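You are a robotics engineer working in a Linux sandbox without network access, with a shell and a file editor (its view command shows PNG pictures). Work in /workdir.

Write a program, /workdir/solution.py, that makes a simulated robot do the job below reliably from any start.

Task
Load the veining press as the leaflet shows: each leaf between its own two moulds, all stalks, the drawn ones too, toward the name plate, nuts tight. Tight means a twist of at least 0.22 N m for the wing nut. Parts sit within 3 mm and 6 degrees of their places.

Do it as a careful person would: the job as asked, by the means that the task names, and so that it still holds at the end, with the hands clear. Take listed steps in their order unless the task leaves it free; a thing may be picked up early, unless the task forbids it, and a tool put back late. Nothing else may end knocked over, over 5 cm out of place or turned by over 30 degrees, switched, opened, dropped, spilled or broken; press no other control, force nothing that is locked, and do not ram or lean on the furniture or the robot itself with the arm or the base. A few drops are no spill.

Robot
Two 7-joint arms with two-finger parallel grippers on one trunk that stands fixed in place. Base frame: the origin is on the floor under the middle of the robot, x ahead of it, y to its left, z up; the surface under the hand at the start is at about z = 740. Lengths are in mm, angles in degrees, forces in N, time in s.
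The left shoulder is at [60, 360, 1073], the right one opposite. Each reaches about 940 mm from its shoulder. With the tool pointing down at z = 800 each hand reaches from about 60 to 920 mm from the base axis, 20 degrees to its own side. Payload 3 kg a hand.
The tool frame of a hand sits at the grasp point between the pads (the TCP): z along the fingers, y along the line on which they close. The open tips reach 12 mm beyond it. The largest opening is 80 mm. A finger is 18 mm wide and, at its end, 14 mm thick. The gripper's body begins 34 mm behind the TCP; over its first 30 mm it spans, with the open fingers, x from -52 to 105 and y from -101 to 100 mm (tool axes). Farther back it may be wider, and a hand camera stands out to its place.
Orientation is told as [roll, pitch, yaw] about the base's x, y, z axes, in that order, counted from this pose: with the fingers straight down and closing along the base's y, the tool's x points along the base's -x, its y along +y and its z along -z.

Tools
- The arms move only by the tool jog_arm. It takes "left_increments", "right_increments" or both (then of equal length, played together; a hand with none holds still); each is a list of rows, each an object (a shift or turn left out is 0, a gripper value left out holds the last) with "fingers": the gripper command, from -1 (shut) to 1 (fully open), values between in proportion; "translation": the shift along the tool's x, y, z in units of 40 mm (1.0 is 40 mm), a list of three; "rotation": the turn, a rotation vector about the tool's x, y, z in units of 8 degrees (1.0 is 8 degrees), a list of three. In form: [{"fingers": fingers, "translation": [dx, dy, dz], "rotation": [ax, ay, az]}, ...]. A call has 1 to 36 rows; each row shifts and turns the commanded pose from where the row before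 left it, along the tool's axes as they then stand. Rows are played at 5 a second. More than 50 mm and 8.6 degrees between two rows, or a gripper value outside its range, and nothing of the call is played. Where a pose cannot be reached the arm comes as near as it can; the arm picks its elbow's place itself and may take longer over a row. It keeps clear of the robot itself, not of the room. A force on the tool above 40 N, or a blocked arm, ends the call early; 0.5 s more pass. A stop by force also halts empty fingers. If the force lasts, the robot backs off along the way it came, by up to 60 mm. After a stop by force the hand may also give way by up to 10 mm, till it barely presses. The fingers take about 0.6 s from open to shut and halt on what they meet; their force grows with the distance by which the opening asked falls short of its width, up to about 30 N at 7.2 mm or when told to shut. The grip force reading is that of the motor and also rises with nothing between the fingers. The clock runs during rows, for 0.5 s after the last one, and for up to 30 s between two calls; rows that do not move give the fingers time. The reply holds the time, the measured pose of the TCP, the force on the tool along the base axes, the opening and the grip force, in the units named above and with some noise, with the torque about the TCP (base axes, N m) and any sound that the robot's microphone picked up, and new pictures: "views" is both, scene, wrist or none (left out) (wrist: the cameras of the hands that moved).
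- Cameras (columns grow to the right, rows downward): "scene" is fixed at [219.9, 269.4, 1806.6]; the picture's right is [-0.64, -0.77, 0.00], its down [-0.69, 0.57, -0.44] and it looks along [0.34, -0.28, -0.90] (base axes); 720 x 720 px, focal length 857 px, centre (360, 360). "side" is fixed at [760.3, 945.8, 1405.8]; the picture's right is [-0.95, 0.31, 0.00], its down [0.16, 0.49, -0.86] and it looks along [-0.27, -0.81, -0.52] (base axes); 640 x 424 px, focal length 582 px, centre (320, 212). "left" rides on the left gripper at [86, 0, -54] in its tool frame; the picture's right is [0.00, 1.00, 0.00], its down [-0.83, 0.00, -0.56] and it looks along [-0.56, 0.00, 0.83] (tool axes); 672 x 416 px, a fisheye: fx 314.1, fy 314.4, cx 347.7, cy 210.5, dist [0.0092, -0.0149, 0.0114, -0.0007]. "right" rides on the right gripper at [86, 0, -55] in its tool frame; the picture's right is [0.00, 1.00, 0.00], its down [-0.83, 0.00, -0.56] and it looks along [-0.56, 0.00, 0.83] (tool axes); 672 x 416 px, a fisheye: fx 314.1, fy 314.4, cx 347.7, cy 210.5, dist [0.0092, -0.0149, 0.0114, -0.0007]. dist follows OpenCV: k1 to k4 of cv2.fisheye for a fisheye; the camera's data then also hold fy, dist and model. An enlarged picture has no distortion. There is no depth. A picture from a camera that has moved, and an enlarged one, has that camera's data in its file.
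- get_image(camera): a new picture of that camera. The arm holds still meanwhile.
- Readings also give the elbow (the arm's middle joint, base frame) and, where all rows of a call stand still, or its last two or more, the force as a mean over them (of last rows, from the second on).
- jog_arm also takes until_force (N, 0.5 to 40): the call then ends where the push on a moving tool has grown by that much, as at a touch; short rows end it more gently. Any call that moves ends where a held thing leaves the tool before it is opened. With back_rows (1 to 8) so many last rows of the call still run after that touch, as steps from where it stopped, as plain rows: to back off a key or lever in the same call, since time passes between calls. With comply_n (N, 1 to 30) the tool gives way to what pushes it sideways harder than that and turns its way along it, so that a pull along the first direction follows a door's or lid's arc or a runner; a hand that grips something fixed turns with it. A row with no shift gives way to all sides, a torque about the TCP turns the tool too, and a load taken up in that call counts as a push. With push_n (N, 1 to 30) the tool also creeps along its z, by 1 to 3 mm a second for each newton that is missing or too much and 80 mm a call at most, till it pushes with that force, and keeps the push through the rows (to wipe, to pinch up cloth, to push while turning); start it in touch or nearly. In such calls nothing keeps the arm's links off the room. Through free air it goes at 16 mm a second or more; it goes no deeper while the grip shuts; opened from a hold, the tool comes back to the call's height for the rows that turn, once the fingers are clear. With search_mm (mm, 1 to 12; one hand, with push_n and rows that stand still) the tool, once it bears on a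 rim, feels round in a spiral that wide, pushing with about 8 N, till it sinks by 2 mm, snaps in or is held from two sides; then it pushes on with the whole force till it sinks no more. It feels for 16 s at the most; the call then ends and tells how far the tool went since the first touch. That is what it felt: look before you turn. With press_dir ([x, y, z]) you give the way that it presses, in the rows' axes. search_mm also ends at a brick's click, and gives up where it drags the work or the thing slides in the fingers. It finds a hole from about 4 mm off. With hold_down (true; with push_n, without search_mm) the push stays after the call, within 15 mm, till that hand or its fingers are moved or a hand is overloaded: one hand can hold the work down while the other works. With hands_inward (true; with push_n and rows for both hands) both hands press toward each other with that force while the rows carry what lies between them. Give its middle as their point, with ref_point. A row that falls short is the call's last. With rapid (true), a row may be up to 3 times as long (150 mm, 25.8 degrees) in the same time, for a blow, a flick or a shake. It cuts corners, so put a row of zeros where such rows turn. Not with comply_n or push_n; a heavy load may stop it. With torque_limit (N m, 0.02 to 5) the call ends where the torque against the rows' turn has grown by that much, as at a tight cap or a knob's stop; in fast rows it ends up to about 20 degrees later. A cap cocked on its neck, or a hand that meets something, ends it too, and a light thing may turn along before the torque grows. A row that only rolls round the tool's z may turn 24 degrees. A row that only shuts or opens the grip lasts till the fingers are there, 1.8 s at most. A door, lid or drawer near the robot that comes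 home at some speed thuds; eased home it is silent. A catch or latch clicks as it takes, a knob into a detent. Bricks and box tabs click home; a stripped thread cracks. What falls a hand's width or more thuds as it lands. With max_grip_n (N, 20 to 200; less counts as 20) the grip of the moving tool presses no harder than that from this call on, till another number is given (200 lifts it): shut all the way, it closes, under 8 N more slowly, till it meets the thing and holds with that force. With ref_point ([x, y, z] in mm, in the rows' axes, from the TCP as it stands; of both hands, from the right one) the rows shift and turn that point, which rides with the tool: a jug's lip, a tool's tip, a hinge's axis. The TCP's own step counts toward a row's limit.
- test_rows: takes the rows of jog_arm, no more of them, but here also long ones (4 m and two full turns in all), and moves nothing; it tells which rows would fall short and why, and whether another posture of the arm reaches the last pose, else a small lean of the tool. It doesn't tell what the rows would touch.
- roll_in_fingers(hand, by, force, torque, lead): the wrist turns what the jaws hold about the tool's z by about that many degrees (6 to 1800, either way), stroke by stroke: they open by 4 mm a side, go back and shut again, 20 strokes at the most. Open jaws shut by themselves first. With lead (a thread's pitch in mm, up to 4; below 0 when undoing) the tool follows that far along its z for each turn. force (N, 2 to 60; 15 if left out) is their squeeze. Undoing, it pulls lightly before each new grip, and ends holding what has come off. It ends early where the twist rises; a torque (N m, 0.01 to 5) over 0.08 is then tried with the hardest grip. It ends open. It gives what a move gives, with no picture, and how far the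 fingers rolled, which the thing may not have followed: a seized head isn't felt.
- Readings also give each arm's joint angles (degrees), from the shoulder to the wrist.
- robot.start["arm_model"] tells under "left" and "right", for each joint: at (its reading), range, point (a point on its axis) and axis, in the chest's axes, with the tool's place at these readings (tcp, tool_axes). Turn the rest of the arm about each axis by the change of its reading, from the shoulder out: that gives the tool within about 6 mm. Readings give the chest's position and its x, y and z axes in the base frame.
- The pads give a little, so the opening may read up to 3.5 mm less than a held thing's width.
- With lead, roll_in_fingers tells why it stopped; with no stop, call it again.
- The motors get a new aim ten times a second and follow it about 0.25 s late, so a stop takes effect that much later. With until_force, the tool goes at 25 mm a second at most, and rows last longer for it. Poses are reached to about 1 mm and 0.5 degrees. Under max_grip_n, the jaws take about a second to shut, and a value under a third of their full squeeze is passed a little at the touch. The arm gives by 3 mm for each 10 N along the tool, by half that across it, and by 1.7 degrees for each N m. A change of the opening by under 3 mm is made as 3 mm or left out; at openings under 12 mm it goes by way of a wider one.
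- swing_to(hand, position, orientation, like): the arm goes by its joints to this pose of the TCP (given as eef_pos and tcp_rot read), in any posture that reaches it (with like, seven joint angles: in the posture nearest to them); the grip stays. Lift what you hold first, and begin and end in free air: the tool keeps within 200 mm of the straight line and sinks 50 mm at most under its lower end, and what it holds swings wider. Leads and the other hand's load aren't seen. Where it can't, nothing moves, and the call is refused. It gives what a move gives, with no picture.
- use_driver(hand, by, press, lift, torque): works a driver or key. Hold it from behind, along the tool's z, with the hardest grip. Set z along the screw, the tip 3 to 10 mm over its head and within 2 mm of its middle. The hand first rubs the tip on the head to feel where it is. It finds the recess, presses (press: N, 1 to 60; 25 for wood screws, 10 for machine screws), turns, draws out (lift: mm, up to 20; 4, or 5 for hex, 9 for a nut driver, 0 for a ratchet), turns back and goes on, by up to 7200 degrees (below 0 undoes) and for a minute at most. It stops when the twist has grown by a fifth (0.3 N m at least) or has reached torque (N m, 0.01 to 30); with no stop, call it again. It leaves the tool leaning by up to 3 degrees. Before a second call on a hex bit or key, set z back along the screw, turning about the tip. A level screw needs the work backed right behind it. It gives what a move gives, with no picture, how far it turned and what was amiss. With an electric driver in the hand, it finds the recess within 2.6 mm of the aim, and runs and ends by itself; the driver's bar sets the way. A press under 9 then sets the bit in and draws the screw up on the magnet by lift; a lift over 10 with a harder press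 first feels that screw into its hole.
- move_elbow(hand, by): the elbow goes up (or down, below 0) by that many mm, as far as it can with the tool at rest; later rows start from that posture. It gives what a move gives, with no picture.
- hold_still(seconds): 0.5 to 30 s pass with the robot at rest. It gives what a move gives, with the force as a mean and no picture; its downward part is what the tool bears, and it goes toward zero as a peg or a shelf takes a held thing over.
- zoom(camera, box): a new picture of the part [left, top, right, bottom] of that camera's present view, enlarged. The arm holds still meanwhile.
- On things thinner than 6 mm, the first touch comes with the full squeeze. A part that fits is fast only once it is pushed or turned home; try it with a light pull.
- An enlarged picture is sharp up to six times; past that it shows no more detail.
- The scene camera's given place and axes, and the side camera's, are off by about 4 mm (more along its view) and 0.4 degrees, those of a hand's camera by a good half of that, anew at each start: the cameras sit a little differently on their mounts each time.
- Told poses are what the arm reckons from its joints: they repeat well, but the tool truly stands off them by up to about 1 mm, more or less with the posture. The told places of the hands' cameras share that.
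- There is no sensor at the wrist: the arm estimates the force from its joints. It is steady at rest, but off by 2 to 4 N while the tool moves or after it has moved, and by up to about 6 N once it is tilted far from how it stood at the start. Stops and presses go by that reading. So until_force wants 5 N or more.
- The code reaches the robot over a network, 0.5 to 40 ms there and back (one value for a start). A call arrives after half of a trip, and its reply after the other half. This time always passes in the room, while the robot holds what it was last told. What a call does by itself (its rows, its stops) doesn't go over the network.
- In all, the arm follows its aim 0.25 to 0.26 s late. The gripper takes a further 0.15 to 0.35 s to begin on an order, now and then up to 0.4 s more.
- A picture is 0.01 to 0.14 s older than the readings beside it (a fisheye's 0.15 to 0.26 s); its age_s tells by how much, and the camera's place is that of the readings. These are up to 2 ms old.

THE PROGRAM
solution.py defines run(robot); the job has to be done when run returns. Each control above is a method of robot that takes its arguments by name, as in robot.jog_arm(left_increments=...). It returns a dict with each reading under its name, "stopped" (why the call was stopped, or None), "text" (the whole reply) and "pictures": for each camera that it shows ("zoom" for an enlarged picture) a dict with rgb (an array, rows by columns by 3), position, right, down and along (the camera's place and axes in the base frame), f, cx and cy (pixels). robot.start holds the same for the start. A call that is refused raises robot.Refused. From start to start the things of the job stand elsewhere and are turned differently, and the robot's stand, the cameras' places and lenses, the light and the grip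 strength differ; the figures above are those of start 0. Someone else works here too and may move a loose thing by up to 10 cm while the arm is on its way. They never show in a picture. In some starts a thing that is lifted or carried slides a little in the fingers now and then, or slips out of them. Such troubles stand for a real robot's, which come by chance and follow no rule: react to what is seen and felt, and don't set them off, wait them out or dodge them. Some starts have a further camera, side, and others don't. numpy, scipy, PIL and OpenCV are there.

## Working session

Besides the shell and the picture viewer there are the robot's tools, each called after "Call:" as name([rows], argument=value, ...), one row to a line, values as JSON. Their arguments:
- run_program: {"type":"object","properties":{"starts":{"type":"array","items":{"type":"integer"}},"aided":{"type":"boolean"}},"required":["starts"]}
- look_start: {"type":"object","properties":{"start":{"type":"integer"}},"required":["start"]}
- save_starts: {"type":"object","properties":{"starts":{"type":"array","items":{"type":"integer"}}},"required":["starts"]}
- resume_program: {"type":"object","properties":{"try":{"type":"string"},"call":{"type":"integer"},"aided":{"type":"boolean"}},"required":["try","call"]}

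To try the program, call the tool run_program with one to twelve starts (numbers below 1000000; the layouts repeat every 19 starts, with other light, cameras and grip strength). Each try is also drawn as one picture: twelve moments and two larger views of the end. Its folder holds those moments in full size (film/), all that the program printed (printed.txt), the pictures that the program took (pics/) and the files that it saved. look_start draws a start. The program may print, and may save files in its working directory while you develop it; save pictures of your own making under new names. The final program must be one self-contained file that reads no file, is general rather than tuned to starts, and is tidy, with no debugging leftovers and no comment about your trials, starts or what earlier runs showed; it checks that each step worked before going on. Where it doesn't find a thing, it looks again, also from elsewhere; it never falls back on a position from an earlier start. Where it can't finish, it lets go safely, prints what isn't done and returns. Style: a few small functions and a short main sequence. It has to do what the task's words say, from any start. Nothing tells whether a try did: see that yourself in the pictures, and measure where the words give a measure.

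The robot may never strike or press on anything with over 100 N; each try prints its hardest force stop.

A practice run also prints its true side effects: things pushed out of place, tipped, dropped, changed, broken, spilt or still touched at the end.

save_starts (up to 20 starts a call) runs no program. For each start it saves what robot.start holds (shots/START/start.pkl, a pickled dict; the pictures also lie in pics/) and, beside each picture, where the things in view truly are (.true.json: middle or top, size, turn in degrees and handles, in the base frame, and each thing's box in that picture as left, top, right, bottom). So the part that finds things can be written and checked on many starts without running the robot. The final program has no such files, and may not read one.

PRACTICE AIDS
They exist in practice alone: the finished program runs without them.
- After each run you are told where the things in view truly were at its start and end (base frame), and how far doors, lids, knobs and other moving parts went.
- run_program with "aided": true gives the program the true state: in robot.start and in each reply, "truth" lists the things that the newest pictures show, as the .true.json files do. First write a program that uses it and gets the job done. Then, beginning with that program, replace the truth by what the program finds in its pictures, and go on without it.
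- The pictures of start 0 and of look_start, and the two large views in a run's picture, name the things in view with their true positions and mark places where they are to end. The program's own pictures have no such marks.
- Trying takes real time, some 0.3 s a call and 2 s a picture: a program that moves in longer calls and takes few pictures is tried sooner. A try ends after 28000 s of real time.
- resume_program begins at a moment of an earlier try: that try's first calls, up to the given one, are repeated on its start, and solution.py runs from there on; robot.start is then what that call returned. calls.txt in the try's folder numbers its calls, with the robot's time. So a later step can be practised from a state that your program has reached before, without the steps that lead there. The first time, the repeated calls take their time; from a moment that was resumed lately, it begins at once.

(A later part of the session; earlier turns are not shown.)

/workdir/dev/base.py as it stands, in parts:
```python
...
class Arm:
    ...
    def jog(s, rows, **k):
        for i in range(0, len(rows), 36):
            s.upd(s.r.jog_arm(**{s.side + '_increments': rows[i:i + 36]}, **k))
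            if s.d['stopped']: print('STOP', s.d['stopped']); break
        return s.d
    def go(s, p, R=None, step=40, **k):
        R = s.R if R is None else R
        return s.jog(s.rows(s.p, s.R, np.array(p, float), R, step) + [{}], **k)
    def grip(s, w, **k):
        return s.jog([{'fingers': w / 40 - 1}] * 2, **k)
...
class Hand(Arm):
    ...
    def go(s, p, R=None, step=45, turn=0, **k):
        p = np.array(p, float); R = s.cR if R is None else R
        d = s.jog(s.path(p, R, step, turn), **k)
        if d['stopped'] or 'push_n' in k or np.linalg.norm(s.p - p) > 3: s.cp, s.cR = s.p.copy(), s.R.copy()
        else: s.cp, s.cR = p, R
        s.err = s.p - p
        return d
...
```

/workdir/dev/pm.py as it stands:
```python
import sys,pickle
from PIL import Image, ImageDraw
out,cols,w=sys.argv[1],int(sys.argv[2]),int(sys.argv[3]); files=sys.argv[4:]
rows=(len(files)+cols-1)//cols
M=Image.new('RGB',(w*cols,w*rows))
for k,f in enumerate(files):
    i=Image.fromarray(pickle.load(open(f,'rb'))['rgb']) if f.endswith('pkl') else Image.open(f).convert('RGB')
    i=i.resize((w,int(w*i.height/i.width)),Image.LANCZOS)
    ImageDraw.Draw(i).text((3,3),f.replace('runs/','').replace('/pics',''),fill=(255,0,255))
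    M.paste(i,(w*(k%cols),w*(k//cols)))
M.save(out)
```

Call:
resume_program(try="runs/009_start0", call=153, aided=true)

```text
start 0: the program ran to its end; ended at 301 s after 53 calls; force stops 0; side effects: press nut1 is still touched; picture: runs/010_start0/film.png
truly, at the start (base frame, mm): veining press base middle [546.0, 26.0, 789.0], turned 16.0 degrees; blue lower mould middle [617.0, 183.0, 745.0], turned -91.0 degrees; wired rose leaf middle [703.0, -50.0, 755.0], turned -94.0 degrees; blue upper mould middle [718.0, -238.0, 745.0], turned -92.0 degrees; yellow lower mould middle [724.0, 222.0, 745.0], turned 89.0 degrees; wired round leaf middle [713.0, 98.0, 755.0], turned -94.0 degrees; yellow upper mould middle [542.0, -169.0, 745.0], turned -89.0 degrees; red lower mould middle [534.0, 273.0, 745.0], turned -94.0 degrees; wired willow leaf middle [708.0, 24.0, 755.0], turned -94.0 degrees; red upper mould middle [639.0, -199.0, 745.0], turned -94.0 degrees; press bar middle [814.0, -20.0, 746.0], turned -89.0 degrees; washer middle [798.0, 283.0, 757.0], turned -95.0 degrees; washer middle [808.0, -161.0, 757.0], turned -100.0 degrees; wing nut middle [793.0, 222.0, 759.0], turned -95.0 degrees; wing nut middle [798.0, -221.0, 759.0], turned -100.0 degrees; red rose pick middle [727.0, -477.0, 769.0], turned -90.0 degrees
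truly, at the end (base frame, mm): veining press base middle [546.0, 26.0, 789.0], turned 16.0 degrees; blue lower mould middle [546.0, 26.0, 763.0], turned 16.0 degrees; wired rose leaf middle [552.0, 6.0, 766.0], turned 16.0 degrees; blue upper mould middle [546.0, 26.0, 773.0], turned 15.0 degrees; yellow lower mould middle [547.0, 26.0, 783.0], turned 16.0 degrees; wired round leaf middle [552.0, 8.0, 786.0], turned 16.0 degrees; yellow upper mould middle [546.0, 26.0, 793.0], turned 16.0 degrees; red lower mould middle [547.0, 26.0, 803.0], turned 16.0 degrees; wired willow leaf middle [551.0, 7.0, 806.0], turned 16.0 degrees; red upper mould middle [546.0, 26.0, 813.0], turned 17.0 degrees; press bar middle [546.0, 25.0, 824.0], turned -164.0 degrees; washer middle [792.0, 283.0, 757.0], turned -95.0 degrees; washer middle [596.0, 40.0, 831.0], turned -90.0 degrees; wing nut middle [785.0, 222.0, 759.0], turned -95.0 degrees; wing nut middle [596.0, 40.0, 847.0], turned 10.0 degrees; cork block middle [699.0, 24.0, 747.0], turned -94.0 degrees
  z 862 [545.5  26.4 861.7] [-0.5  0.4] [-0.4, -0.3, -3.6] 
  z 856 [545.8  26.3 855.2] [-0.2  0.3] [-0.9, 0.3, -4.1] 
  z 850 [545.7  25.6 849.5] [-0.3 -0.4] [-1.2, 0.5, -3.5] 
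  z 843 [546.2  26.1 842.8] [0.2 0.1] [-1.1, -0.7, -3.9] 
  z 836 [545.9  25.8 835.4] [-0.1 -0.2] [-1.0, 0.2, -3.9] 
  z 833.5 [546.3  25.7 834.3] [ 0.3 -0.3] [-1.0, -0.1, -0.7] 
[('press bar', [546.0, 26.0, 824.0], -164.0, 0)]
[('press bar', [546.0, 26.0, 824.0], -164.0, 0)]
  z 772 [ 807.6 -161.6  771.5] [-0.4 -0.6] [-0.9, 0.7, -0.8] 
  z 766 [ 808.2 -161.   765.2] [0.2 0. ] [-0.8, 0.2, -0.8] 
washer [ 808.2 -161.   765.3] err [ 0.2 -0.4 -0.8] [0.0, 0.1, -10.1] F [-0.9, 0.0, -0.9] T [0.16, -0.25, 0.01] w 21.0 29.9 j7 26.2 []
[('washer', [792.0, 283.0, 757.0], -95.0, 0), ('washer', [808.0, -160.0, 787.0], -100.0, 0)]
  z 860 [596.1  40.6 859.4] [0.1 0.2] [-0.7, 0.4, 0.9] 
  z 853 [596.   40.5 852.1] [0.  0.1] [-0.9, 0.6, -0.2] 
  z 850 [595.5  39.7 848.7] [-0.5 -0.7] [-1.1, 0.4, 0.0] 
  z 846 [596.1  40.8 845. ] [0.1 0.4] [-0.8, 0.6, 1.0] 
  z 843.5 [596.3  40.6 843.1] [0.3 0.2] [-0.6, 0.3, 1.6] 
[('washer', [792.0, 283.0, 757.0], -95.0, 0), ('washer', [596.0, 41.0, 831.0], -89.0, 0)]
  z 778 [ 797.5 -220.5  777.5] [-0.5  0.5] [-0.7, -0.4, -0.4] 
  z 768 [ 798.6 -221.1  766.7] [ 0.6 -0.1] [-0.3, 0.0, -0.8] 
nut [ 798.6 -221.2  766.8] err [ 0.  -0.1 -1.3] [-0.2, 0.1, -9.9] F [-0.5, 0.0, -0.7] T [0.1, -0.01, 0.02] w 38.7 29.7 j7 22.0 []
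[('wing nut', [785.0, 222.0, 759.0], -95.0, 0), ('wing nut', [798.0, -221.0, 789.0], -100.0, 0), ('nut board', [802.0, -196.0, 748.0], -100.0, 0)]
  z 870 [596.2  39.5 870. ] [ 0.2 -0.9] [-0.8, -1.0, 0.0] 
  z 863 [595.1  40.3 862.8] [-0.9 -0.1] [-1.5, -0.9, -0.5] 
  z 860 [596.6  40.4 859.8] [0.6 0. ] [-1.3, 0.6, -0.1] 
  z 857 [595.8  40.9 856.8] [-0.2  0.5] [-0.6, -0.2, 0.3] 
STOP stopped in row 1 (right hand): the force on the tool changed by as much as was asked; the commanded pose now lies on the row's line, as far along as the tool got
  z 853 [596.   41.1 856.1] [0.  0.7] [-0.3, -0.1, -0.1] stopped in row 1 (right hand):
nut on [596.   41.1 856.1] err [0.  0.4 3.1] [0.2, 0.0, 99.9] F [-0.3, -0.1, -0.1] T [0.06, -0.03, 0.03] w 38.7 30.1 j7 -49.6 ["stopped in row 1 (right hand): the force on the tool changed by as much as was asked; the commanded pose now lies on the row's line, as far along as the tool got"]
[('wing nut', [785.0, 222.0, 759.0], -95.0, 0), ('wing nut', [596.0, 40.0, 847.0], 10.0, 0)]
```

```bash
cd /workdir; python3 dev/pm.py /tmp/a.png 2 672 runs/010_start0/{barheld,washerheld,nutheld,nuton}.pkl; tail -2 runs/010_start0/calls.txt
cat dev/base.py > solution.py; cat >> solution.py <<'E'
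def run(robot):
    L, R = Hand(robot,'left'), Hand(robot,'right')
    def pr(*names):
        T=robot.get_image(camera='right')['truth']
        print('   ',[(t['name'],t['centre'],t['yaw'],t['tilt']) for t in T if any(n in t['name'] for n in names) and t['centre'][0]<700])
    a=R
    def sync(): a.cp,a.cR=a.p.copy(),a.R.copy()
    def b(tag):
        d=a.d; print(tag,a.p,d['right_tcp_rot'],'F',d['right_force'],'T',d['right_ft_torque'],'w',d['right_grip_width'],'j7',d['right_joint angles'][6],'t',d['time'],[l[:90] for l in d['text'].split('\n') if not l.startswith(('left','right','chest','time'))])
    for k in range(14):
        n=6 if k==0 else 8
        a.jog([{'rotation':[0,0,22.5/8]}]*n,push_n=5,torque_limit=.35); b('turn'); pr('nut','base')
        if a.d['stopped']: break
        a.jog([{'fingers':52/40-1}]+[{'rotation':[0,0,-22.5/8]}]*8+[{},{'fingers':-1}]); b('back')
E
```

```text
205 301.0 s get_image
206 301.0 s zoom
```

View /tmp/a.png

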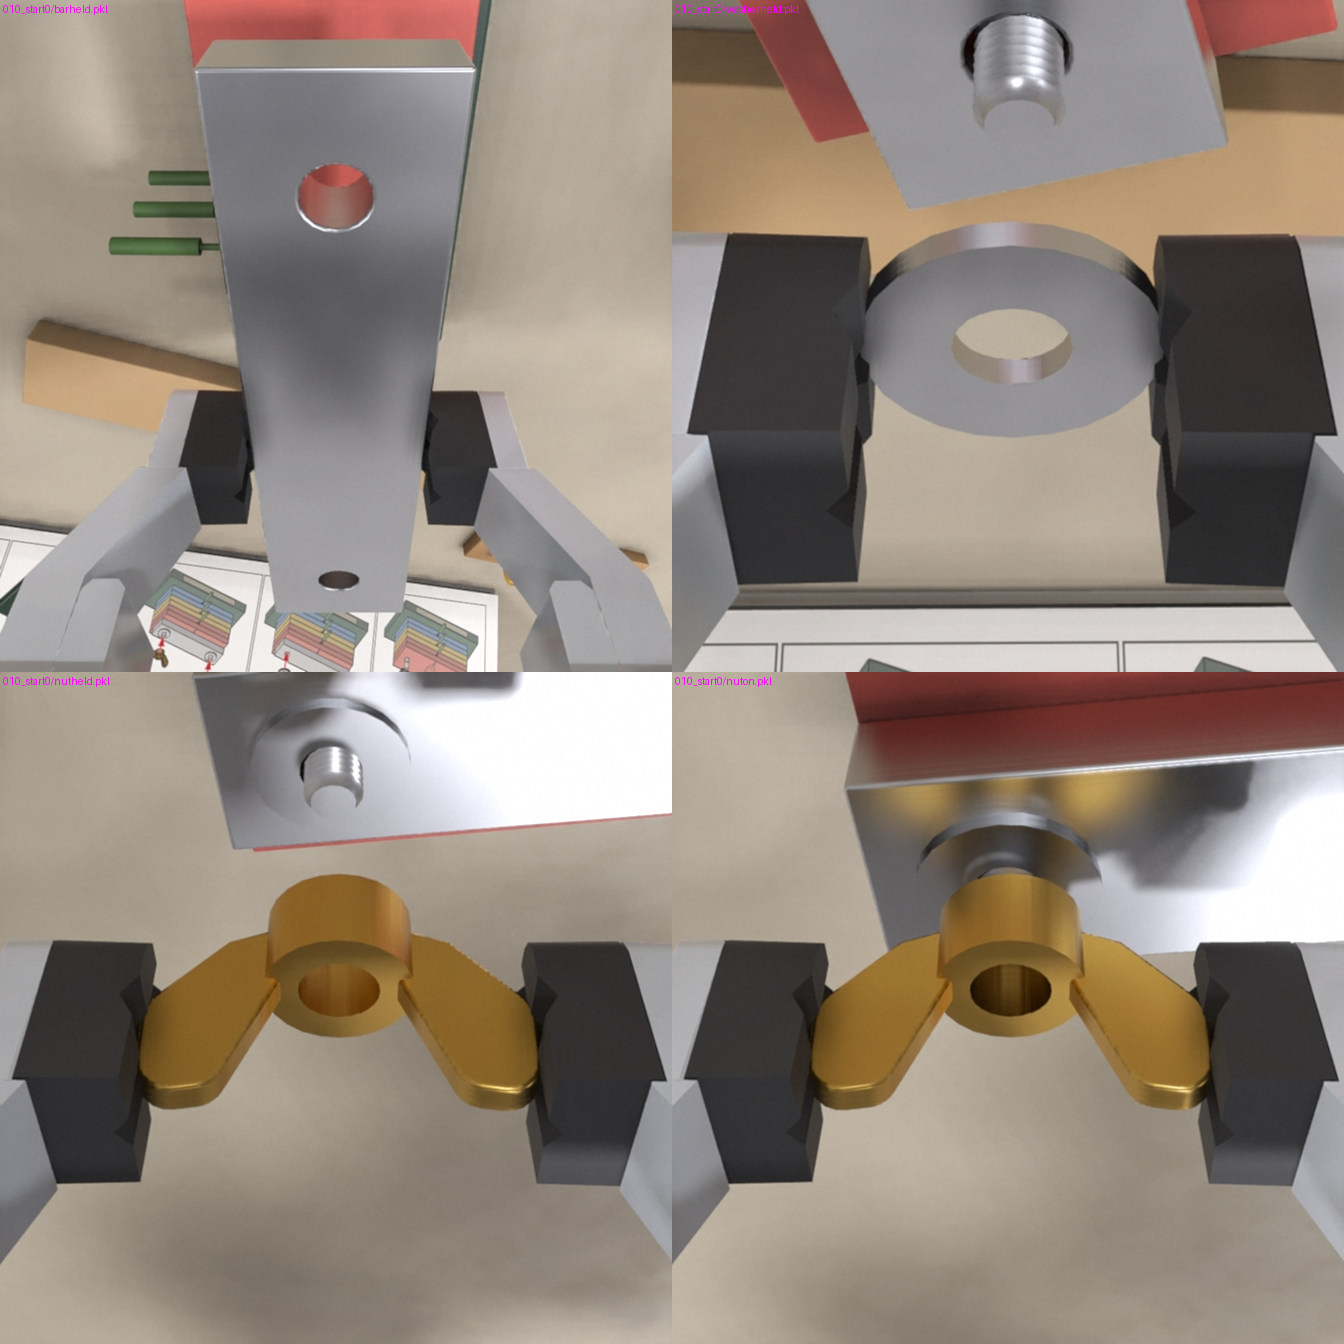

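Call:
resume_program(try="runs/010_start0", call=206, aided=true)

```text
start 0: the program ran to its end; ended at 347 s after 20 calls; force stops 0; side effects: none; picture: runs/011_start0/film.png
truly, at the start (base frame, mm): veining press base middle [546.0, 26.0, 789.0], turned 16.0 degrees; blue lower mould middle [617.0, 183.0, 745.0], turned -91.0 degrees; wired rose leaf middle [703.0, -50.0, 755.0], turned -94.0 degrees; blue upper mould middle [718.0, -238.0, 745.0], turned -92.0 degrees; yellow lower mould middle [724.0, 222.0, 745.0], turned 89.0 degrees; wired round leaf middle [713.0, 98.0, 755.0], turned -94.0 degrees; yellow upper mould middle [542.0, -169.0, 745.0], turned -89.0 degrees; red lower mould middle [534.0, 273.0, 745.0], turned -94.0 degrees; wired willow leaf middle [708.0, 24.0, 755.0], turned -94.0 degrees; red upper mould middle [639.0, -199.0, 745.0], turned -94.0 degrees; press bar middle [814.0, -20.0, 746.0], turned -89.0 degrees; washer middle [798.0, 283.0, 757.0], turned -95.0 degrees; washer middle [808.0, -161.0, 757.0], turned -100.0 degrees; wing nut middle [793.0, 222.0, 759.0], turned -95.0 degrees; wing nut middle [798.0, -221.0, 759.0], turned -100.0 degrees; red rose pick middle [727.0, -477.0, 769.0], turned -90.0 degrees
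truly, at the end (base frame, mm): veining press base middle [548.0, -22.0, 789.0], turned -19.0 degrees; blue lower mould middle [548.0, -21.0, 763.0], turned -18.0 degrees; wired rose leaf middle [541.0, -42.0, 766.0], turned -18.0 degrees; blue upper mould middle [548.0, -22.0, 773.0], turned -19.0 degrees; yellow lower mould middle [548.0, -23.0, 783.0], turned -19.0 degrees; wired round leaf middle [541.0, -43.0, 786.0], turned -19.0 degrees; yellow upper mould middle [548.0, -22.0, 793.0], turned -18.0 degrees; red lower mould middle [547.0, -22.0, 803.0], turned -18.0 degrees; wired willow leaf middle [540.0, -43.0, 806.0], turned -20.0 degrees; red upper mould middle [548.0, -23.0, 813.0], turned -19.0 degrees; press bar middle [548.0, -23.0, 824.0], turned 161.0 degrees; washer middle [792.0, 283.0, 757.0], turned -95.0 degrees; washer middle [597.0, -39.0, 831.0], turned -126.0 degrees; wing nut middle [785.0, 222.0, 759.0], turned -95.0 degrees; wing nut middle [597.0, -38.0, 844.0], turned -174.0 degrees; cork block middle [699.0, 24.0, 747.0], turned -94.0 degrees
turn [596.3  40.  855.1] [0.1, -0.1, -35.1] F [-2.3, -2.7, 4.5] T [0.11, -0.16, -0.11] w 38.7 j7 72.5 t 303.2 []
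    [('veining press base', [546.0, 26.0, 789.0], 16.0, 0), ('wing nut', [596.0, 40.0, 847.0], -125.0, 0)]
back [596.3  40.1 852.5] [0.2, 0.0, 145.2] F [1.3, -2.0, -1.2] T [0.18, -0.07, -0.08] w 39.0 j7 -91.0 t 308.0 []
turn [595.5  40.5 851.8] [0.2, 0.0, -34.7] F [-2.5, -2.0, 4.5] T [0.0, -0.14, 0.0] w 39.0 j7 71.5 t 311.8 []
    [('veining press base', [546.0, 26.0, 789.0], 16.0, 0), ('wing nut', [596.0, 40.0, 846.0], 55.0, 0)]
back [596.1  40.2 848.9] [0.0, 0.0, 145.3] F [0.5, -1.5, -1.3] T [0.37, -0.04, 0.01] w 39.3 j7 -91.4 t 316.4 []
turn [595.7  40.5 848.2] [0.0, 0.0, -35.2] F [-2.6, -1.2, 4.0] T [-0.05, -0.25, 0.08] w 39.3 j7 71.5 t 319.1 []
    [('veining press base', [546.0, 26.0, 789.0], 16.0, 0), ('wing nut', [596.0, 40.0, 846.0], -125.0, 0)]
back [595.8  40.4 846.3] [0.2, -0.1, 145.2] F [-0.8, -0.5, -1.6] T [0.09, -0.18, 0.07] w 39.6 j7 -91.5 t 323.8 []
turn [596.   40.2 845.6] [0.2, 0.0, -35.0] F [-1.6, -1.8, 3.7] T [-0.04, -0.14, -0.03] w 39.6 j7 70.9 t 326.4 []
    [('veining press base', [546.0, 26.0, 789.0], 16.0, 0), ('wing nut', [596.0, 40.0, 845.0], 55.0, 0)]
back [596.2  39.9 842.9] [0.0, -0.4, 145.2] F [-0.4, 0.2, -0.1] T [0.23, -0.2, 0.0] w 39.9 j7 -91.8 t 331.2 []
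turn [595.7  40.6 842.4] [0.0, -0.1, -34.9] F [-3.7, -0.9, 4.0] T [-0.07, -0.2, -0.12] w 39.9 j7 70.7 t 333.9 []
    [('veining press base', [546.0, 26.0, 789.0], 16.0, 0), ('wing nut', [596.0, 40.0, 845.0], -125.0, 0)]
back [595.8  42.  839.3] [0.2, -0.1, 145.5] F [-1.0, 3.9, -2.3] T [0.09, -0.28, 0.1] w 0.0 j7 -91.7 t 337.9 []
turn [598.8  42.3 830.2] [0.1, 0.0, -35.1] F [4.0, 3.3, 4.0] T [0.31, -0.25, -0.05] w 0.0 j7 70.1 t 340.5 []
    [('veining press base', [558.0, 10.0, 789.0], 2.0, 0), ('wing nut', [610.0, 11.0, 845.0], -139.0, 0)]
back [596.2  41.  825.7] [0.0, -0.2, 145.1] F [0.2, -0.2, -1.1] T [0.08, -0.15, -0.03] w 0.0 j7 -91.2 t 345.0 []
STOP stopped in row 6 (right hand): the torque grew by the amount asked; the commanded pose is now the measured one
turn [597.   40.6 811.5] [0.3, -0.2, 35.3] F [-0.4, -1.2, -1.7] T [0.23, -0.02, 0.06] w 0.0 j7 7.1 t 347.1 ['stopped in row 6 (right hand): the torque grew by the amount asked; the commanded pose is ']
    [('veining press base', [548.0, -22.0, 789.0], -19.0, 0), ('wing nut', [597.0, -38.0, 844.0], -174.0, 0)]
```

```bash
cd /workdir; cat dev/base.py > solution.py; cat >> solution.py <<'E'
def run(robot):
    L, R = Hand(robot,'left'), Hand(robot,'right')
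    def pr(*names):
        T=robot.get_image(camera='right')['truth']
        print('   ',[(t['centre'],t['yaw'],t['tilt']) for t in T if any(n in t['name'] for n in names) and t['centre'][0]<700])
    a=R
    def sync(): a.cp,a.cR=a.p.copy(),a.R.copy()
    def b(tag):
        d=a.d; print(tag,a.p,d['right_tcp_rot'],'F',d['right_force'],'T',d['right_ft_torque'],'w',d['right_grip_width'],'j7',d['right_joint angles'][6],'t',d['time'],[l[:60] for l in d['text'].split('\n') if not l.startswith(('left','right','chest','time'))])
    a.jog([{'rotation':[0,0,22.5/8]}]*6,push_n=5,torque_limit=.35); b('turn'); pr('nut','base')
    z=855.5
    for k in range(9):
        a.jog([{'fingers':54/40-1}]+[{'rotation':[0,0,-22.5/8]}]*8+[{}]); sync()
        a.go([596,40.3,z]); a.grip(0); b('back')
        a.jog([{'rotation':[0,0,15/8],'translation':[0,0,.625/12/40]}]*12,torque_limit=.15); b('turn'); pr('nut','base'); z-=.625
        if a.d['stopped']: break
    for k in range(14):
        a.jog([{'rotation':[0,0,4/8]},{},{},{}]); b('fine')
        if k%2: pr('nut','base')
        if abs(a.d['right_ft_torque'][2])>.6: break
    a.grip(54); b('open'); a.go(a.p+[0,0,50]); pr('nut','base')
E
```

```text
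(no output)
```

Call:
resume_program(try="runs/010_start0", call=206, aided=true)

```text
start 0: the program ran to its end; ended at 332 s after 31 calls; force stops 0; side effects: none; picture: runs/012_start0/film.png
truly, at the start (base frame, mm): veining press base middle [546.0, 26.0, 789.0], turned 16.0 degrees; blue lower mould middle [617.0, 183.0, 745.0], turned -91.0 degrees; wired rose leaf middle [703.0, -50.0, 755.0], turned -94.0 degrees; blue upper mould middle [718.0, -238.0, 745.0], turned -92.0 degrees; yellow lower mould middle [724.0, 222.0, 745.0], turned 89.0 degrees; wired round leaf middle [713.0, 98.0, 755.0], turned -94.0 degrees; yellow upper mould middle [542.0, -169.0, 745.0], turned -89.0 degrees; red lower mould middle [534.0, 273.0, 745.0], turned -94.0 degrees; wired willow leaf middle [708.0, 24.0, 755.0], turned -94.0 degrees; red upper mould middle [639.0, -199.0, 745.0], turned -94.0 degrees; press bar middle [814.0, -20.0, 746.0], turned -89.0 degrees; washer middle [798.0, 283.0, 757.0], turned -95.0 degrees; washer middle [808.0, -161.0, 757.0], turned -100.0 degrees; wing nut middle [793.0, 222.0, 759.0], turned -95.0 degrees; wing nut middle [798.0, -221.0, 759.0], turned -100.0 degrees; red rose pick middle [727.0, -477.0, 769.0], turned -90.0 degrees
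truly, at the end (base frame, mm): veining press base middle [546.0, 26.0, 789.0], turned 16.0 degrees; blue lower mould middle [546.0, 26.0, 763.0], turned 16.0 degrees; wired rose leaf middle [552.0, 6.0, 766.0], turned 16.0 degrees; blue upper mould middle [546.0, 26.0, 773.0], turned 15.0 degrees; yellow lower mould middle [547.0, 26.0, 783.0], turned 16.0 degrees; wired round leaf middle [552.0, 8.0, 786.0], turned 16.0 degrees; yellow upper mould middle [546.0, 26.0, 793.0], turned 16.0 degrees; red lower mould middle [547.0, 26.0, 803.0], turned 16.0 degrees; wired willow leaf middle [551.0, 7.0, 806.0], turned 16.0 degrees; red upper mould middle [546.0, 26.0, 813.0], turned 17.0 degrees; press bar middle [546.0, 25.0, 824.0], turned -164.0 degrees; washer middle [792.0, 283.0, 757.0], turned -95.0 degrees; washer middle [596.0, 40.0, 831.0], turned -90.0 degrees; wing nut middle [785.0, 222.0, 759.0], turned -95.0 degrees; wing nut middle [596.0, 40.0, 847.0], turned 122.0 degrees; cork block middle [699.0, 24.0, 747.0], turned -94.0 degrees
96.1  40.7 855.4] [-0.1, -0.1, 88.3] F [-1.0, -0.7, -1.2] T [0.12, -0.26, 0.02] w 39.0 j7 -39.5 t 311.3 ['stopped in row 5 (right hand): the torque grew by the amount']
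    [([546.0, 26.0, 789.0], 16.0, 0), ([596.0, 40.0, 847.0], 178.0, 0)]
fine [596.1  40.7 855.3] [0.0, -0.2, 84.2] F [-1.1, 0.6, -1.6] T [0.18, -0.13, -0.08] w 39.0 j7 -35.8 t 312.6 []
fine [596.1  40.7 855.3] [0.0, -0.2, 80.2] F [-1.7, 1.3, -1.0] T [-0.12, -0.29, -0.07] w 39.0 j7 -32.2 t 313.9 []
    [([546.0, 26.0, 789.0], 16.0, 0), ([596.0, 40.0, 847.0], 170.0, 0)]
fine [596.1  40.7 855.3] [-0.1, -0.2, 76.2] F [-1.1, 0.0, -1.5] T [0.08, -0.25, -0.17] w 39.0 j7 -28.5 t 315.2 []
fine [596.1  40.7 855.3] [0.0, -0.2, 72.1] F [-0.9, 0.2, -1.0] T [0.13, -0.29, -0.12] w 39.0 j7 -24.9 t 316.5 []
    [([546.0, 26.0, 789.0], 16.0, 0), ([596.0, 40.0, 847.0], 162.0, 0)]
fine [596.2  40.6 855.3] [0.0, -0.2, 68.2] F [-0.2, -0.4, -1.7] T [-0.05, -0.19, -0.17] w 39.0 j7 -21.3 t 317.8 []
fine [596.2  40.6 855.2] [-0.1, -0.2, 64.3] F [-0.1, -0.2, -1.1] T [0.0, -0.23, 0.04] w 39.0 j7 -17.8 t 319.1 []
    [([546.0, 26.0, 789.0], 16.0, 0), ([596.0, 40.0, 847.0], 154.0, 0)]
fine [596.2  40.6 855.2] [0.0, -0.2, 60.3] F [0.0, -0.4, -1.9] T [0.2, -0.17, 0.04] w 39.0 j7 -14.2 t 320.4 []
fine [596.2  40.6 855.2] [-0.1, -0.2, 56.4] F [-0.2, 0.4, -1.0] T [0.14, -0.1, 0.0] w 39.0 j7 -10.6 t 321.7 []
    [([546.0, 26.0, 789.0], 16.0, 0), ([596.0, 40.0, 847.0], 146.0, 0)]
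fine [596.2  40.6 855.2] [-0.1, -0.2, 52.1] F [-1.1, -0.2, -1.4] T [0.29, -0.18, 0.27] w 39.0 j7 -6.7 t 323.0 []
fine [596.2  40.6 855.2] [0.0, -0.2, 48.5] F [0.2, 0.8, 0.7] T [-0.01, -0.14, 0.09] w 38.7 j7 -3.5 t 324.3 []
    [([546.0, 26.0, 789.0], 16.0, 0), ([596.0, 40.0, 847.0], 138.0, 0)]
fine [596.2  40.6 855.1] [0.0, -0.2, 44.1] F [-1.1, 0.2, 0.4] T [0.07, -0.2, 0.09] w 38.7 j7 0.5 t 325.6 []
fine [596.2  40.6 855.1] [-0.1, -0.2, 40.1] F [-0.1, 0.2, -0.7] T [0.15, -0.1, -0.01] w 38.7 j7 4.1 t 326.9 []
    [([546.0, 26.0, 789.0], 16.0, 0), ([596.0, 40.0, 847.0], 130.0, 0)]
fine [596.3  40.6 855.1] [0.0, -0.2, 36.2] F [-1.0, 1.5, -0.4] T [-0.05, -0.36, -0.17] w 38.7 j7 7.6 t 328.3 []
fine [596.3  40.6 855.1] [-0.1, -0.2, 32.4] F [-0.2, 0.4, -0.4] T [0.06, -0.27, -0.13] w 38.7 j7 11.1 t 329.6 []
    [([546.0, 26.0, 789.0], 16.0, 0), ([596.0, 40.0, 847.0], 122.0, 0)]
open [596.3  40.6 855.1] [-0.1, -0.2, 32.4] F [0.0, 0.8, -0.4] T [0.04, -0.25, -0.14] w 53.7 j7 11.1 t 330.9 []
    [([546.0, 26.0, 789.0], 16.0, 0), ([596.0, 40.0, 847.0], 122.0, 0)]
```

```bash
cd /workdir; cat dev/base.py > solution.py; cat >> solution.py <<'E'
def run(robot):
    L, R = Hand(robot,'left'), Hand(robot,'right')
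    def pr(*names):
        T=robot.get_image(camera='right')['truth']
        return [(t['centre'][2],t['yaw']) for t in T if any(n in t['name'] for n in names) and t['centre'][0]<700]
    a=R
    def sync(): a.cp,a.cR=a.p.copy(),a.R.copy()
    def b(tag,x=''):
        d=a.d; print(tag,a.p[2],d['right_tcp_rot'][2],'F',d['right_force'],'T',d['right_ft_torque'][2],'w',d['right_grip_width'],[l[:60] for l in d['text'].split('\n') if not l.startswith(('left','right','chest','time'))],x)
    for sec in (.5,5): print(sec,[robot.hold_still(seconds=sec)['right_ft_torque'][2] for i in range(8)])
    print('rows',[a.jog([{}]*12)['right_ft_torque'][2] for i in range(8)])
    a.jog([{'rotation':[0,0,22.5/8]}]*6,push_n=5,torque_limit=.4); b('turn',pr('nut','base'))
    z=855.5
    for k in range(9):
        a.jog([{'fingers':54/40-1}]+[{'rotation':[0,0,-22.5/8]}]*8+[{}]); sync()
        a.go([596,40.3,z]); a.grip(0)
        a.jog([{'rotation':[0,0,15/8],'translation':[0,0,.625/12/40]}]*12,torque_limit=.4); b('turn',pr('nut','base')); z-=.625
        if a.d['stopped']: break
    for k in range(8):
        a.jog([{'rotation':[0,0,3/8]},{},{},{}]); b('fine',(pr('nut','base'),round(np.mean([robot.hold_still(seconds=.5)['right_ft_torque'][2] for i in range(6)]),2)))
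    a.grip(54); b('open'); a.go(a.p+[0,0,50]); print(pr('nut','base'))
E
```

```text
(no output)
```

Call:
resume_program(try="runs/010_start0", call=206, aided=true)

```text
start 0: the program ran to its end; ended at 509 s after 133 calls; force stops 0; side effects: none; picture: runs/013_start0/film.png
truly, at the start (base frame, mm): veining press base middle [546.0, 26.0, 789.0], turned 16.0 degrees; blue lower mould middle [617.0, 183.0, 745.0], turned -91.0 degrees; wired rose leaf middle [703.0, -50.0, 755.0], turned -94.0 degrees; blue upper mould middle [718.0, -238.0, 745.0], turned -92.0 degrees; yellow lower mould middle [724.0, 222.0, 745.0], turned 89.0 degrees; wired round leaf middle [713.0, 98.0, 755.0], turned -94.0 degrees; yellow upper mould middle [542.0, -169.0, 745.0], turned -89.0 degrees; red lower mould middle [534.0, 273.0, 745.0], turned -94.0 degrees; wired willow leaf middle [708.0, 24.0, 755.0], turned -94.0 degrees; red upper mould middle [639.0, -199.0, 745.0], turned -94.0 degrees; press bar middle [814.0, -20.0, 746.0], turned -89.0 degrees; washer middle [798.0, 283.0, 757.0], turned -95.0 degrees; washer middle [808.0, -161.0, 757.0], turned -100.0 degrees; wing nut middle [793.0, 222.0, 759.0], turned -95.0 degrees; wing nut middle [798.0, -221.0, 759.0], turned -100.0 degrees; red rose pick middle [727.0, -477.0, 769.0], turned -90.0 degrees
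truly, at the end (base frame, mm): veining press base middle [546.0, 26.0, 789.0], turned 16.0 degrees; blue lower mould middle [546.0, 26.0, 763.0], turned 16.0 degrees; wired rose leaf middle [552.0, 6.0, 766.0], turned 16.0 degrees; blue upper mould middle [546.0, 26.0, 773.0], turned 15.0 degrees; yellow lower mould middle [547.0, 26.0, 783.0], turned 16.0 degrees; wired round leaf middle [552.0, 8.0, 786.0], turned 16.0 degrees; yellow upper mould middle [546.0, 26.0, 793.0], turned 16.0 degrees; red lower mould middle [547.0, 26.0, 803.0], turned 16.0 degrees; wired willow leaf middle [551.0, 7.0, 806.0], turned 15.0 degrees; red upper mould middle [546.0, 26.0, 813.0], turned 16.0 degrees; press bar middle [546.0, 25.0, 824.0], turned -164.0 degrees; washer middle [792.0, 283.0, 757.0], turned -95.0 degrees; washer middle [597.0, 40.0, 830.0], turned -90.0 degrees; wing nut middle [785.0, 222.0, 759.0], turned -95.0 degrees; wing nut middle [596.0, 40.0, 842.0], turned -78.0 degrees; cork block middle [699.0, 24.0, 747.0], turned -94.0 degrees
0.5 [0.02, 0.03, 0.03, 0.03, 0.02, 0.02, 0.02, 0.03]
5 [0.02, 0.02, 0.02, 0.02, 0.02, 0.02, 0.01, 0.01]
rows [0.01, 0.01, 0.01, 0.01, 0.0, 0.01, 0.02, 0.01]
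turn 855.2 -35.2 F [-2.1, -3.3, 4.6] T 0.06 w 38.7 [] [(789.0, 16.0), (847.0, -125.0)]
turn 854.7 -35.1 F [-1.7, -0.8, 1.8] T -0.01 w 38.7 [] [(789.0, 16.0), (846.0, 55.0)]
turn 854.0 -35.0 F [-2.0, -0.2, 0.5] T -0.04 w 38.7 [] [(789.0, 16.0), (846.0, -125.0)]
turn 852.7 -34.8 F [-1.0, -0.2, -1.3] T -0.12 w 39.0 [] [(789.0, 16.0), (845.0, 55.0)]
turn 853.6 -34.9 F [2.2, -1.9, -0.8] T -0.19 w 39.0 [] [(789.0, 16.0), (845.0, -125.0)]
turn 851.5 -35.2 F [-0.3, -0.6, -0.5] T 0.06 w 39.0 [] [(789.0, 16.0), (844.0, 55.0)]
turn 852.2 -35.1 F [1.6, -2.0, 1.1] T -0.1 w 39.0 [] [(789.0, 16.0), (843.0, -125.0)]
turn 851.1 -35.2 F [-1.7, 0.5, 1.5] T 0.07 w 38.7 [] [(789.0, 16.0), (843.0, 55.0)]
STOP stopped in row 10 (right hand): the torque grew by the amount asked; the commanded pose is now the measured one
turn 850.4 14.6 F [0.2, -0.7, -0.7] T -0.22 w 39.0 ['stopped in row 10 (right hand): the torque grew by the amoun'] [(789.0, 16.0), (842.0, -72.0)]
fine 850.3 12.2 F [0.1, -0.6, -1.3] T 0.22 w 38.7 [] ([(789.0, 16.0), (842.0, -74.0)], np.float64(0.18))
fine 850.2 9.4 F [0.7, 0.1, -1.2] T 0.32 w 38.7 [] ([(789.0, 16.0), (842.0, -76.0)], np.float64(0.23))
fine 850.2 6.2 F [0.8, 0.6, -1.1] T 0.27 w 38.7 [] ([(789.0, 16.0), (842.0, -78.0)], np.float64(0.18))
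fine 850.1 3.2 F [-0.2, 0.8, -1.2] T 0.11 w 38.7 [] ([(789.0, 16.0), (842.0, -78.0)], np.float64(0.07))
fine 849.9 0.1 F [0.5, 0.7, -0.8] T 0.0 w 38.4 [] ([(789.0, 16.0), (842.0, -78.0)], np.float64(-0.07))
fine 849.9 -3.0 F [-0.3, 0.0, 0.0] T 0.02 w 38.1 [] ([(789.0, 16.0), (842.0, -79.0)], np.float64(-0.05))
fine 850.0 -6.1 F [-0.9, 0.1, -0.7] T -0.1 w 37.8 [] ([(789.0, 16.0), (842.0, -79.0)], np.float64(-0.1))
fine 850.3 -9.4 F [-0.2, 1.4, -1.0] T -0.1 w 37.2 [] ([(789.0, 16.0), (842.0, -78.0)], np.float64(-0.09))
open 850.3 -9.4 F [0.0, -0.1, -0.8] T -0.05 w 54.0 [] 
[(789.0, 16.0), (842.0, -78.0)]
```

```bash
cd /workdir; head -14 runs/013_start0/printed.txt
```

```text
0.5 [0.02, 0.03, 0.03, 0.03, 0.02, 0.02, 0.02, 0.03]
5 [0.02, 0.02, 0.02, 0.02, 0.02, 0.02, 0.01, 0.01]
rows [0.01, 0.01, 0.01, 0.01, 0.0, 0.01, 0.02, 0.01]
turn 855.2 -35.2 F [-2.1, -3.3, 4.6] T 0.06 w 38.7 [] [(789.0, 16.0), (847.0, -125.0)]
turn 854.7 -35.1 F [-1.7, -0.8, 1.8] T -0.01 w 38.7 [] [(789.0, 16.0), (846.0, 55.0)]
turn 854.0 -35.0 F [-2.0, -0.2, 0.5] T -0.04 w 38.7 [] [(789.0, 16.0), (846.0, -125.0)]
turn 852.7 -34.8 F [-1.0, -0.2, -1.3] T -0.12 w 39.0 [] [(789.0, 16.0), (845.0, 55.0)]
turn 853.6 -34.9 F [2.2, -1.9, -0.8] T -0.19 w 39.0 [] [(789.0, 16.0), (845.0, -125.0)]
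turn 851.5 -35.2 F [-0.3, -0.6, -0.5] T 0.06 w 39.0 [] [(789.0, 16.0), (844.0, 55.0)]
turn 852.2 -35.1 F [1.6, -2.0, 1.1] T -0.1 w 39.0 [] [(789.0, 16.0), (843.0, -125.0)]
turn 851.1 -35.2 F [-1.7, 0.5, 1.5] T 0.07 w 38.7 [] [(789.0, 16.0), (843.0, 55.0)]
STOP stopped in row 10 (right hand): the torque grew by the amount asked; the commanded pose is now the measured one
turn 850.4 14.6 F [0.2, -0.7, -0.7] T -0.22 w 39.0 ['stopped in row 10 (right hand): the torque grew by the amoun'] [(789.0, 16.0), (842.0, -72.0)]
fine 850.3 12.2 F [0.1, -0.6, -1.3] T 0.22 w 38.7 [] ([(789.0, 16.0), (842.0, -74.0)], np.float64(0.18))
```

```bash
cd /workdir; grep -n "" runs/013_start0/calls.txt | sed -n '262,280p'; cat dev/base.py > solution.py; cat >> solution.py <<'E'
def run(robot):
    L, R = Hand(robot,'left'), Hand(robot,'right')
    def pr(*names):
        T=robot.get_image(camera='right')['truth']
        return [(t['centre'][2],t['yaw']) for t in T if any(n in t['name'] for n in names) and t['centre'][0]<700]
    a=R
    def sync(): a.cp,a.cR=a.p.copy(),a.R.copy()
    def T(): return robot.hold_still(seconds=.5)['right_ft_torque'][2]
    print(a.p,a.d['right_tcp_rot'],pr('nut','base'))
    # nut at 55: wings along 55; closing axis = yaw+90
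    a.jog([{'fingers':54/40-1}]+[{'rotation':[0,0,-22.5/8]}]*4+[{}]); sync()
    a.go([596,40.3,850]); a.grip(28); print(a.d['right_tcp_rot'],T())
    a.jog([{'rotation':[0,0,14/8]}]*10); print(a.d['right_tcp_rot'],pr('nut','base'),T())
    for k in range(16):
        a.jog([{'rotation':[0,0,4/8]},{}]); t=T(); yaw=a.d['right_tcp_rot'][2]; w=a.d['right_grip_width']; F=a.d['right_force']; snd=[l[:80] for l in a.d['text'].split('\n') if not l.startswith(('left','right','chest','time'))]
        a.grip(50); t0=T(); y0=a.d['right_tcp_rot'][2]; st=pr('nut','base'); a.grip(28); t1=T()
        print(yaw,y0,'w',w,'F',F,'T',t,t0,t1,'diff %.2f %.2f'%(t-t0,t1-t0),st,snd)
    a.grip(54); a.go(a.p+[0,0,50]); print(pr('nut','base'))
E
```

```text
262:262 427.6 s get_image
263:263 430.5 s jog_arm
264:264 431.2 s jog_arm
265:265 433.0 s jog_arm
266:266 436.7 s jog_arm
267:267 436.7 s get_image
268:268 439.6 s jog_arm
269:269 440.4 s jog_arm
270:270 442.2 s jog_arm
271:271 445.8 s jog_arm
272:272 445.8 s get_image
273:273 447.1 s jog_arm
274:274 447.1 s get_image
275:275 448.1 s hold_still
276:276 449.1 s hold_still
277:277 450.1 s hold_still
278:278 451.1 s hold_still
279:279 452.1 s hold_still
280:280 453.1 s hold_still
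```

Call:
resume_program(try="runs/013_start0", call=267, aided=true)

```text
start 0: the program ran to its end; ended at 555 s after 123 calls; force stops 0; side effects: none; picture: runs/014_start0/film.png
truly, at the start (base frame, mm): veining press base middle [546.0, 26.0, 789.0], turned 16.0 degrees; blue lower mould middle [617.0, 183.0, 745.0], turned -91.0 degrees; wired rose leaf middle [703.0, -50.0, 755.0], turned -94.0 degrees; blue upper mould middle [718.0, -238.0, 745.0], turned -92.0 degrees; yellow lower mould middle [724.0, 222.0, 745.0], turned 89.0 degrees; wired round leaf middle [713.0, 98.0, 755.0], turned -94.0 degrees; yellow upper mould middle [542.0, -169.0, 745.0], turned -89.0 degrees; red lower mould middle [534.0, 273.0, 745.0], turned -94.0 degrees; wired willow leaf middle [708.0, 24.0, 755.0], turned -94.0 degrees; red upper mould middle [639.0, -199.0, 745.0], turned -94.0 degrees; press bar middle [814.0, -20.0, 746.0], turned -89.0 degrees; washer middle [798.0, 283.0, 757.0], turned -95.0 degrees; washer middle [808.0, -161.0, 757.0], turned -100.0 degrees; wing nut middle [793.0, 222.0, 759.0], turned -95.0 degrees; wing nut middle [798.0, -221.0, 759.0], turned -100.0 degrees; red rose pick middle [727.0, -477.0, 769.0], turned -90.0 degrees
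truly, at the end (base frame, mm): veining press base middle [546.0, 26.0, 789.0], turned 16.0 degrees; blue lower mould middle [546.0, 26.0, 763.0], turned 16.0 degrees; wired rose leaf middle [552.0, 6.0, 766.0], turned 16.0 degrees; blue upper mould middle [546.0, 26.0, 773.0], turned 15.0 degrees; yellow lower mould middle [547.0, 26.0, 783.0], turned 16.0 degrees; wired round leaf middle [552.0, 8.0, 786.0], turned 16.0 degrees; yellow upper mould middle [546.0, 26.0, 793.0], turned 16.0 degrees; red lower mould middle [547.0, 26.0, 803.0], turned 16.0 degrees; wired willow leaf middle [551.0, 7.0, 806.0], turned 15.0 degrees; red upper mould middle [546.0, 26.0, 813.0], turned 16.0 degrees; press bar middle [546.0, 26.0, 824.0], turned -164.0 degrees; washer middle [792.0, 283.0, 757.0], turned -95.0 degrees; washer middle [597.0, 40.0, 831.0], turned -90.0 degrees; wing nut middle [785.0, 222.0, 759.0], turned -95.0 degrees; wing nut middle [596.0, 40.0, 842.0], turned -68.0 degrees; cork block middle [699.0, 24.0, 747.0], turned -94.0 degrees
[596.1  40.2 851.3] [0.1, -0.1, -35.2] [(789.0, 16.0), (843.0, 55.0)]
[0.1, 0.1, 54.9] 0.02
[0.0, 0.2, -84.6] [(789.0, 16.0), (842.0, -36.0)] -0.13
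-88.8 -88.8 w 28.2 F [0.6, -0.7, -0.4] T -0.02 -0.02 -0.02 diff 0.00 0.00 [(789.0, 16.0), (842.0, -43.0)] []
-92.7 -92.7 w 28.2 F [-0.1, -2.0, 0.3] T -0.13 -0.13 -0.13 diff 0.00 0.00 [(789.0, 16.0), (842.0, -43.0)] []
-96.9 -96.9 w 28.2 F [0.3, -0.1, 0.0] T 0.03 0.03 0.03 diff 0.00 0.00 [(789.0, 16.0), (842.0, -47.0)] []
-100.7 -101.0 w 28.2 F [0.0, 0.0, -0.5] T -0.04 -0.04 -0.04 diff 0.00 0.00 [(789.0, 16.0), (842.0, -53.0)] []
-104.3 -104.6 w 28.2 F [0.6, -0.5, -1.0] T -0.08 -0.08 -0.08 diff 0.00 0.00 [(789.0, 16.0), (842.0, -57.0)] []
-108.5 -108.8 w 28.5 F [-0.1, 0.1, -0.2] T 0.07 0.07 0.07 diff 0.00 0.00 [(789.0, 16.0), (842.0, -61.0)] []
-112.4 -112.9 w 25.8 F [-0.6, 1.3, -2.9] T -0.08 -0.08 -0.08 diff 0.00 0.00 [(789.0, 16.0), (842.0, -64.0)] []
-116.4 -116.8 w 25.2 F [2.0, -3.1, -3.4] T -0.07 -0.07 -0.07 diff 0.00 0.00 [(789.0, 16.0), (842.0, -68.0)] []
-119.0 -119.0 w 28.5 F [-0.2, 0.1, -1.4] T -0.06 -0.07 -0.07 diff 0.01 0.00 [(789.0, 16.0), (842.0, -68.0)] []
-119.0 -119.0 w 28.5 F [-0.1, 0.0, -1.4] T -0.07 -0.07 -0.07 diff 0.00 0.00 [(789.0, 16.0), (842.0, -68.0)] []
-119.0 -119.0 w 28.5 F [-0.2, 0.0, -1.5] T -0.07 -0.07 -0.07 diff 0.00 0.00 [(789.0, 16.0), (842.0, -68.0)] []
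-119.0 -119.0 w 28.5 F [0.0, 0.0, -1.4] T -0.08 -0.07 -0.07 diff -0.01 0.00 [(789.0, 16.0), (842.0, -68.0)] []
-119.0 -119.0 w 28.5 F [0.0, 0.0, -1.5] T -0.08 -0.07 -0.07 diff -0.01 0.00 [(789.0, 16.0), (842.0, -68.0)] []
-119.0 -119.0 w 28.5 F [0.1, 0.0, -1.5] T -0.08 -0.08 -0.07 diff 0.00 0.01 [(789.0, 16.0), (842.0, -68.0)] []
-119.0 -119.0 w 28.5 F [0.1, 0.0, -1.2] T -0.07 -0.08 -0.08 diff 0.01 0.00 [(789.0, 16.0), (842.0, -68.0)] []
-119.0 -119.0 w 28.5 F [0.2, 0.1, -1.4] T -0.08 -0.08 -0.09 diff 0.00 -0.01 [(789.0, 16.0), (842.0, -68.0)] []
[(789.0, 16.0), (842.0, -68.0)]
```

```bash
cd /workdir; sed -i 's/\[0,0,-22.5\/8\]}\]\*4+/[0,0,-22.5\/8]}]*12+/; s/\[0,0,14\/8\]}\]\*10/[0,0,16.5\/8]}]*10/; s/\[0,0,4\/8\]/[0,0,3\/8]/' solution.py; tail -14 solution.py
```

```text
        return [(t['centre'][2],t['yaw']) for t in T if any(n in t['name'] for n in names) and t['centre'][0]<700]
    a=R
    def sync(): a.cp,a.cR=a.p.copy(),a.R.copy()
    def T(): return robot.hold_still(seconds=.5)['right_ft_torque'][2]
    print(a.p,a.d['right_tcp_rot'],pr('nut','base'))
    # nut at 55: wings along 55; closing axis = yaw+90
    a.jog([{'fingers':54/40-1}]+[{'rotation':[0,0,-22.5/8]}]*12+[{}]); sync()
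    a.go([596,40.3,850]); a.grip(28); print(a.d['right_tcp_rot'],T())
    a.jog([{'rotation':[0,0,16.5/8]}]*10); print(a.d['right_tcp_rot'],pr('nut','base'),T())
    for k in range(16):
        a.jog([{'rotation':[0,0,3/8]},{}]); t=T(); yaw=a.d['right_tcp_rot'][2]; w=a.d['right_grip_width']; F=a.d['right_force']; snd=[l[:80] for l in a.d['text'].split('\n') if not l.startswith(('left','right','chest','time'))]
        a.grip(50); t0=T(); y0=a.d['right_tcp_rot'][2]; st=pr('nut','base'); a.grip(28); t1=T()
        print(yaw,y0,'w',w,'F',F,'T',t,t0,t1,'diff %.2f %.2f'%(t-t0,t1-t0),st,snd)
    a.grip(54); a.go(a.p+[0,0,50]); print(pr('nut','base'))
```

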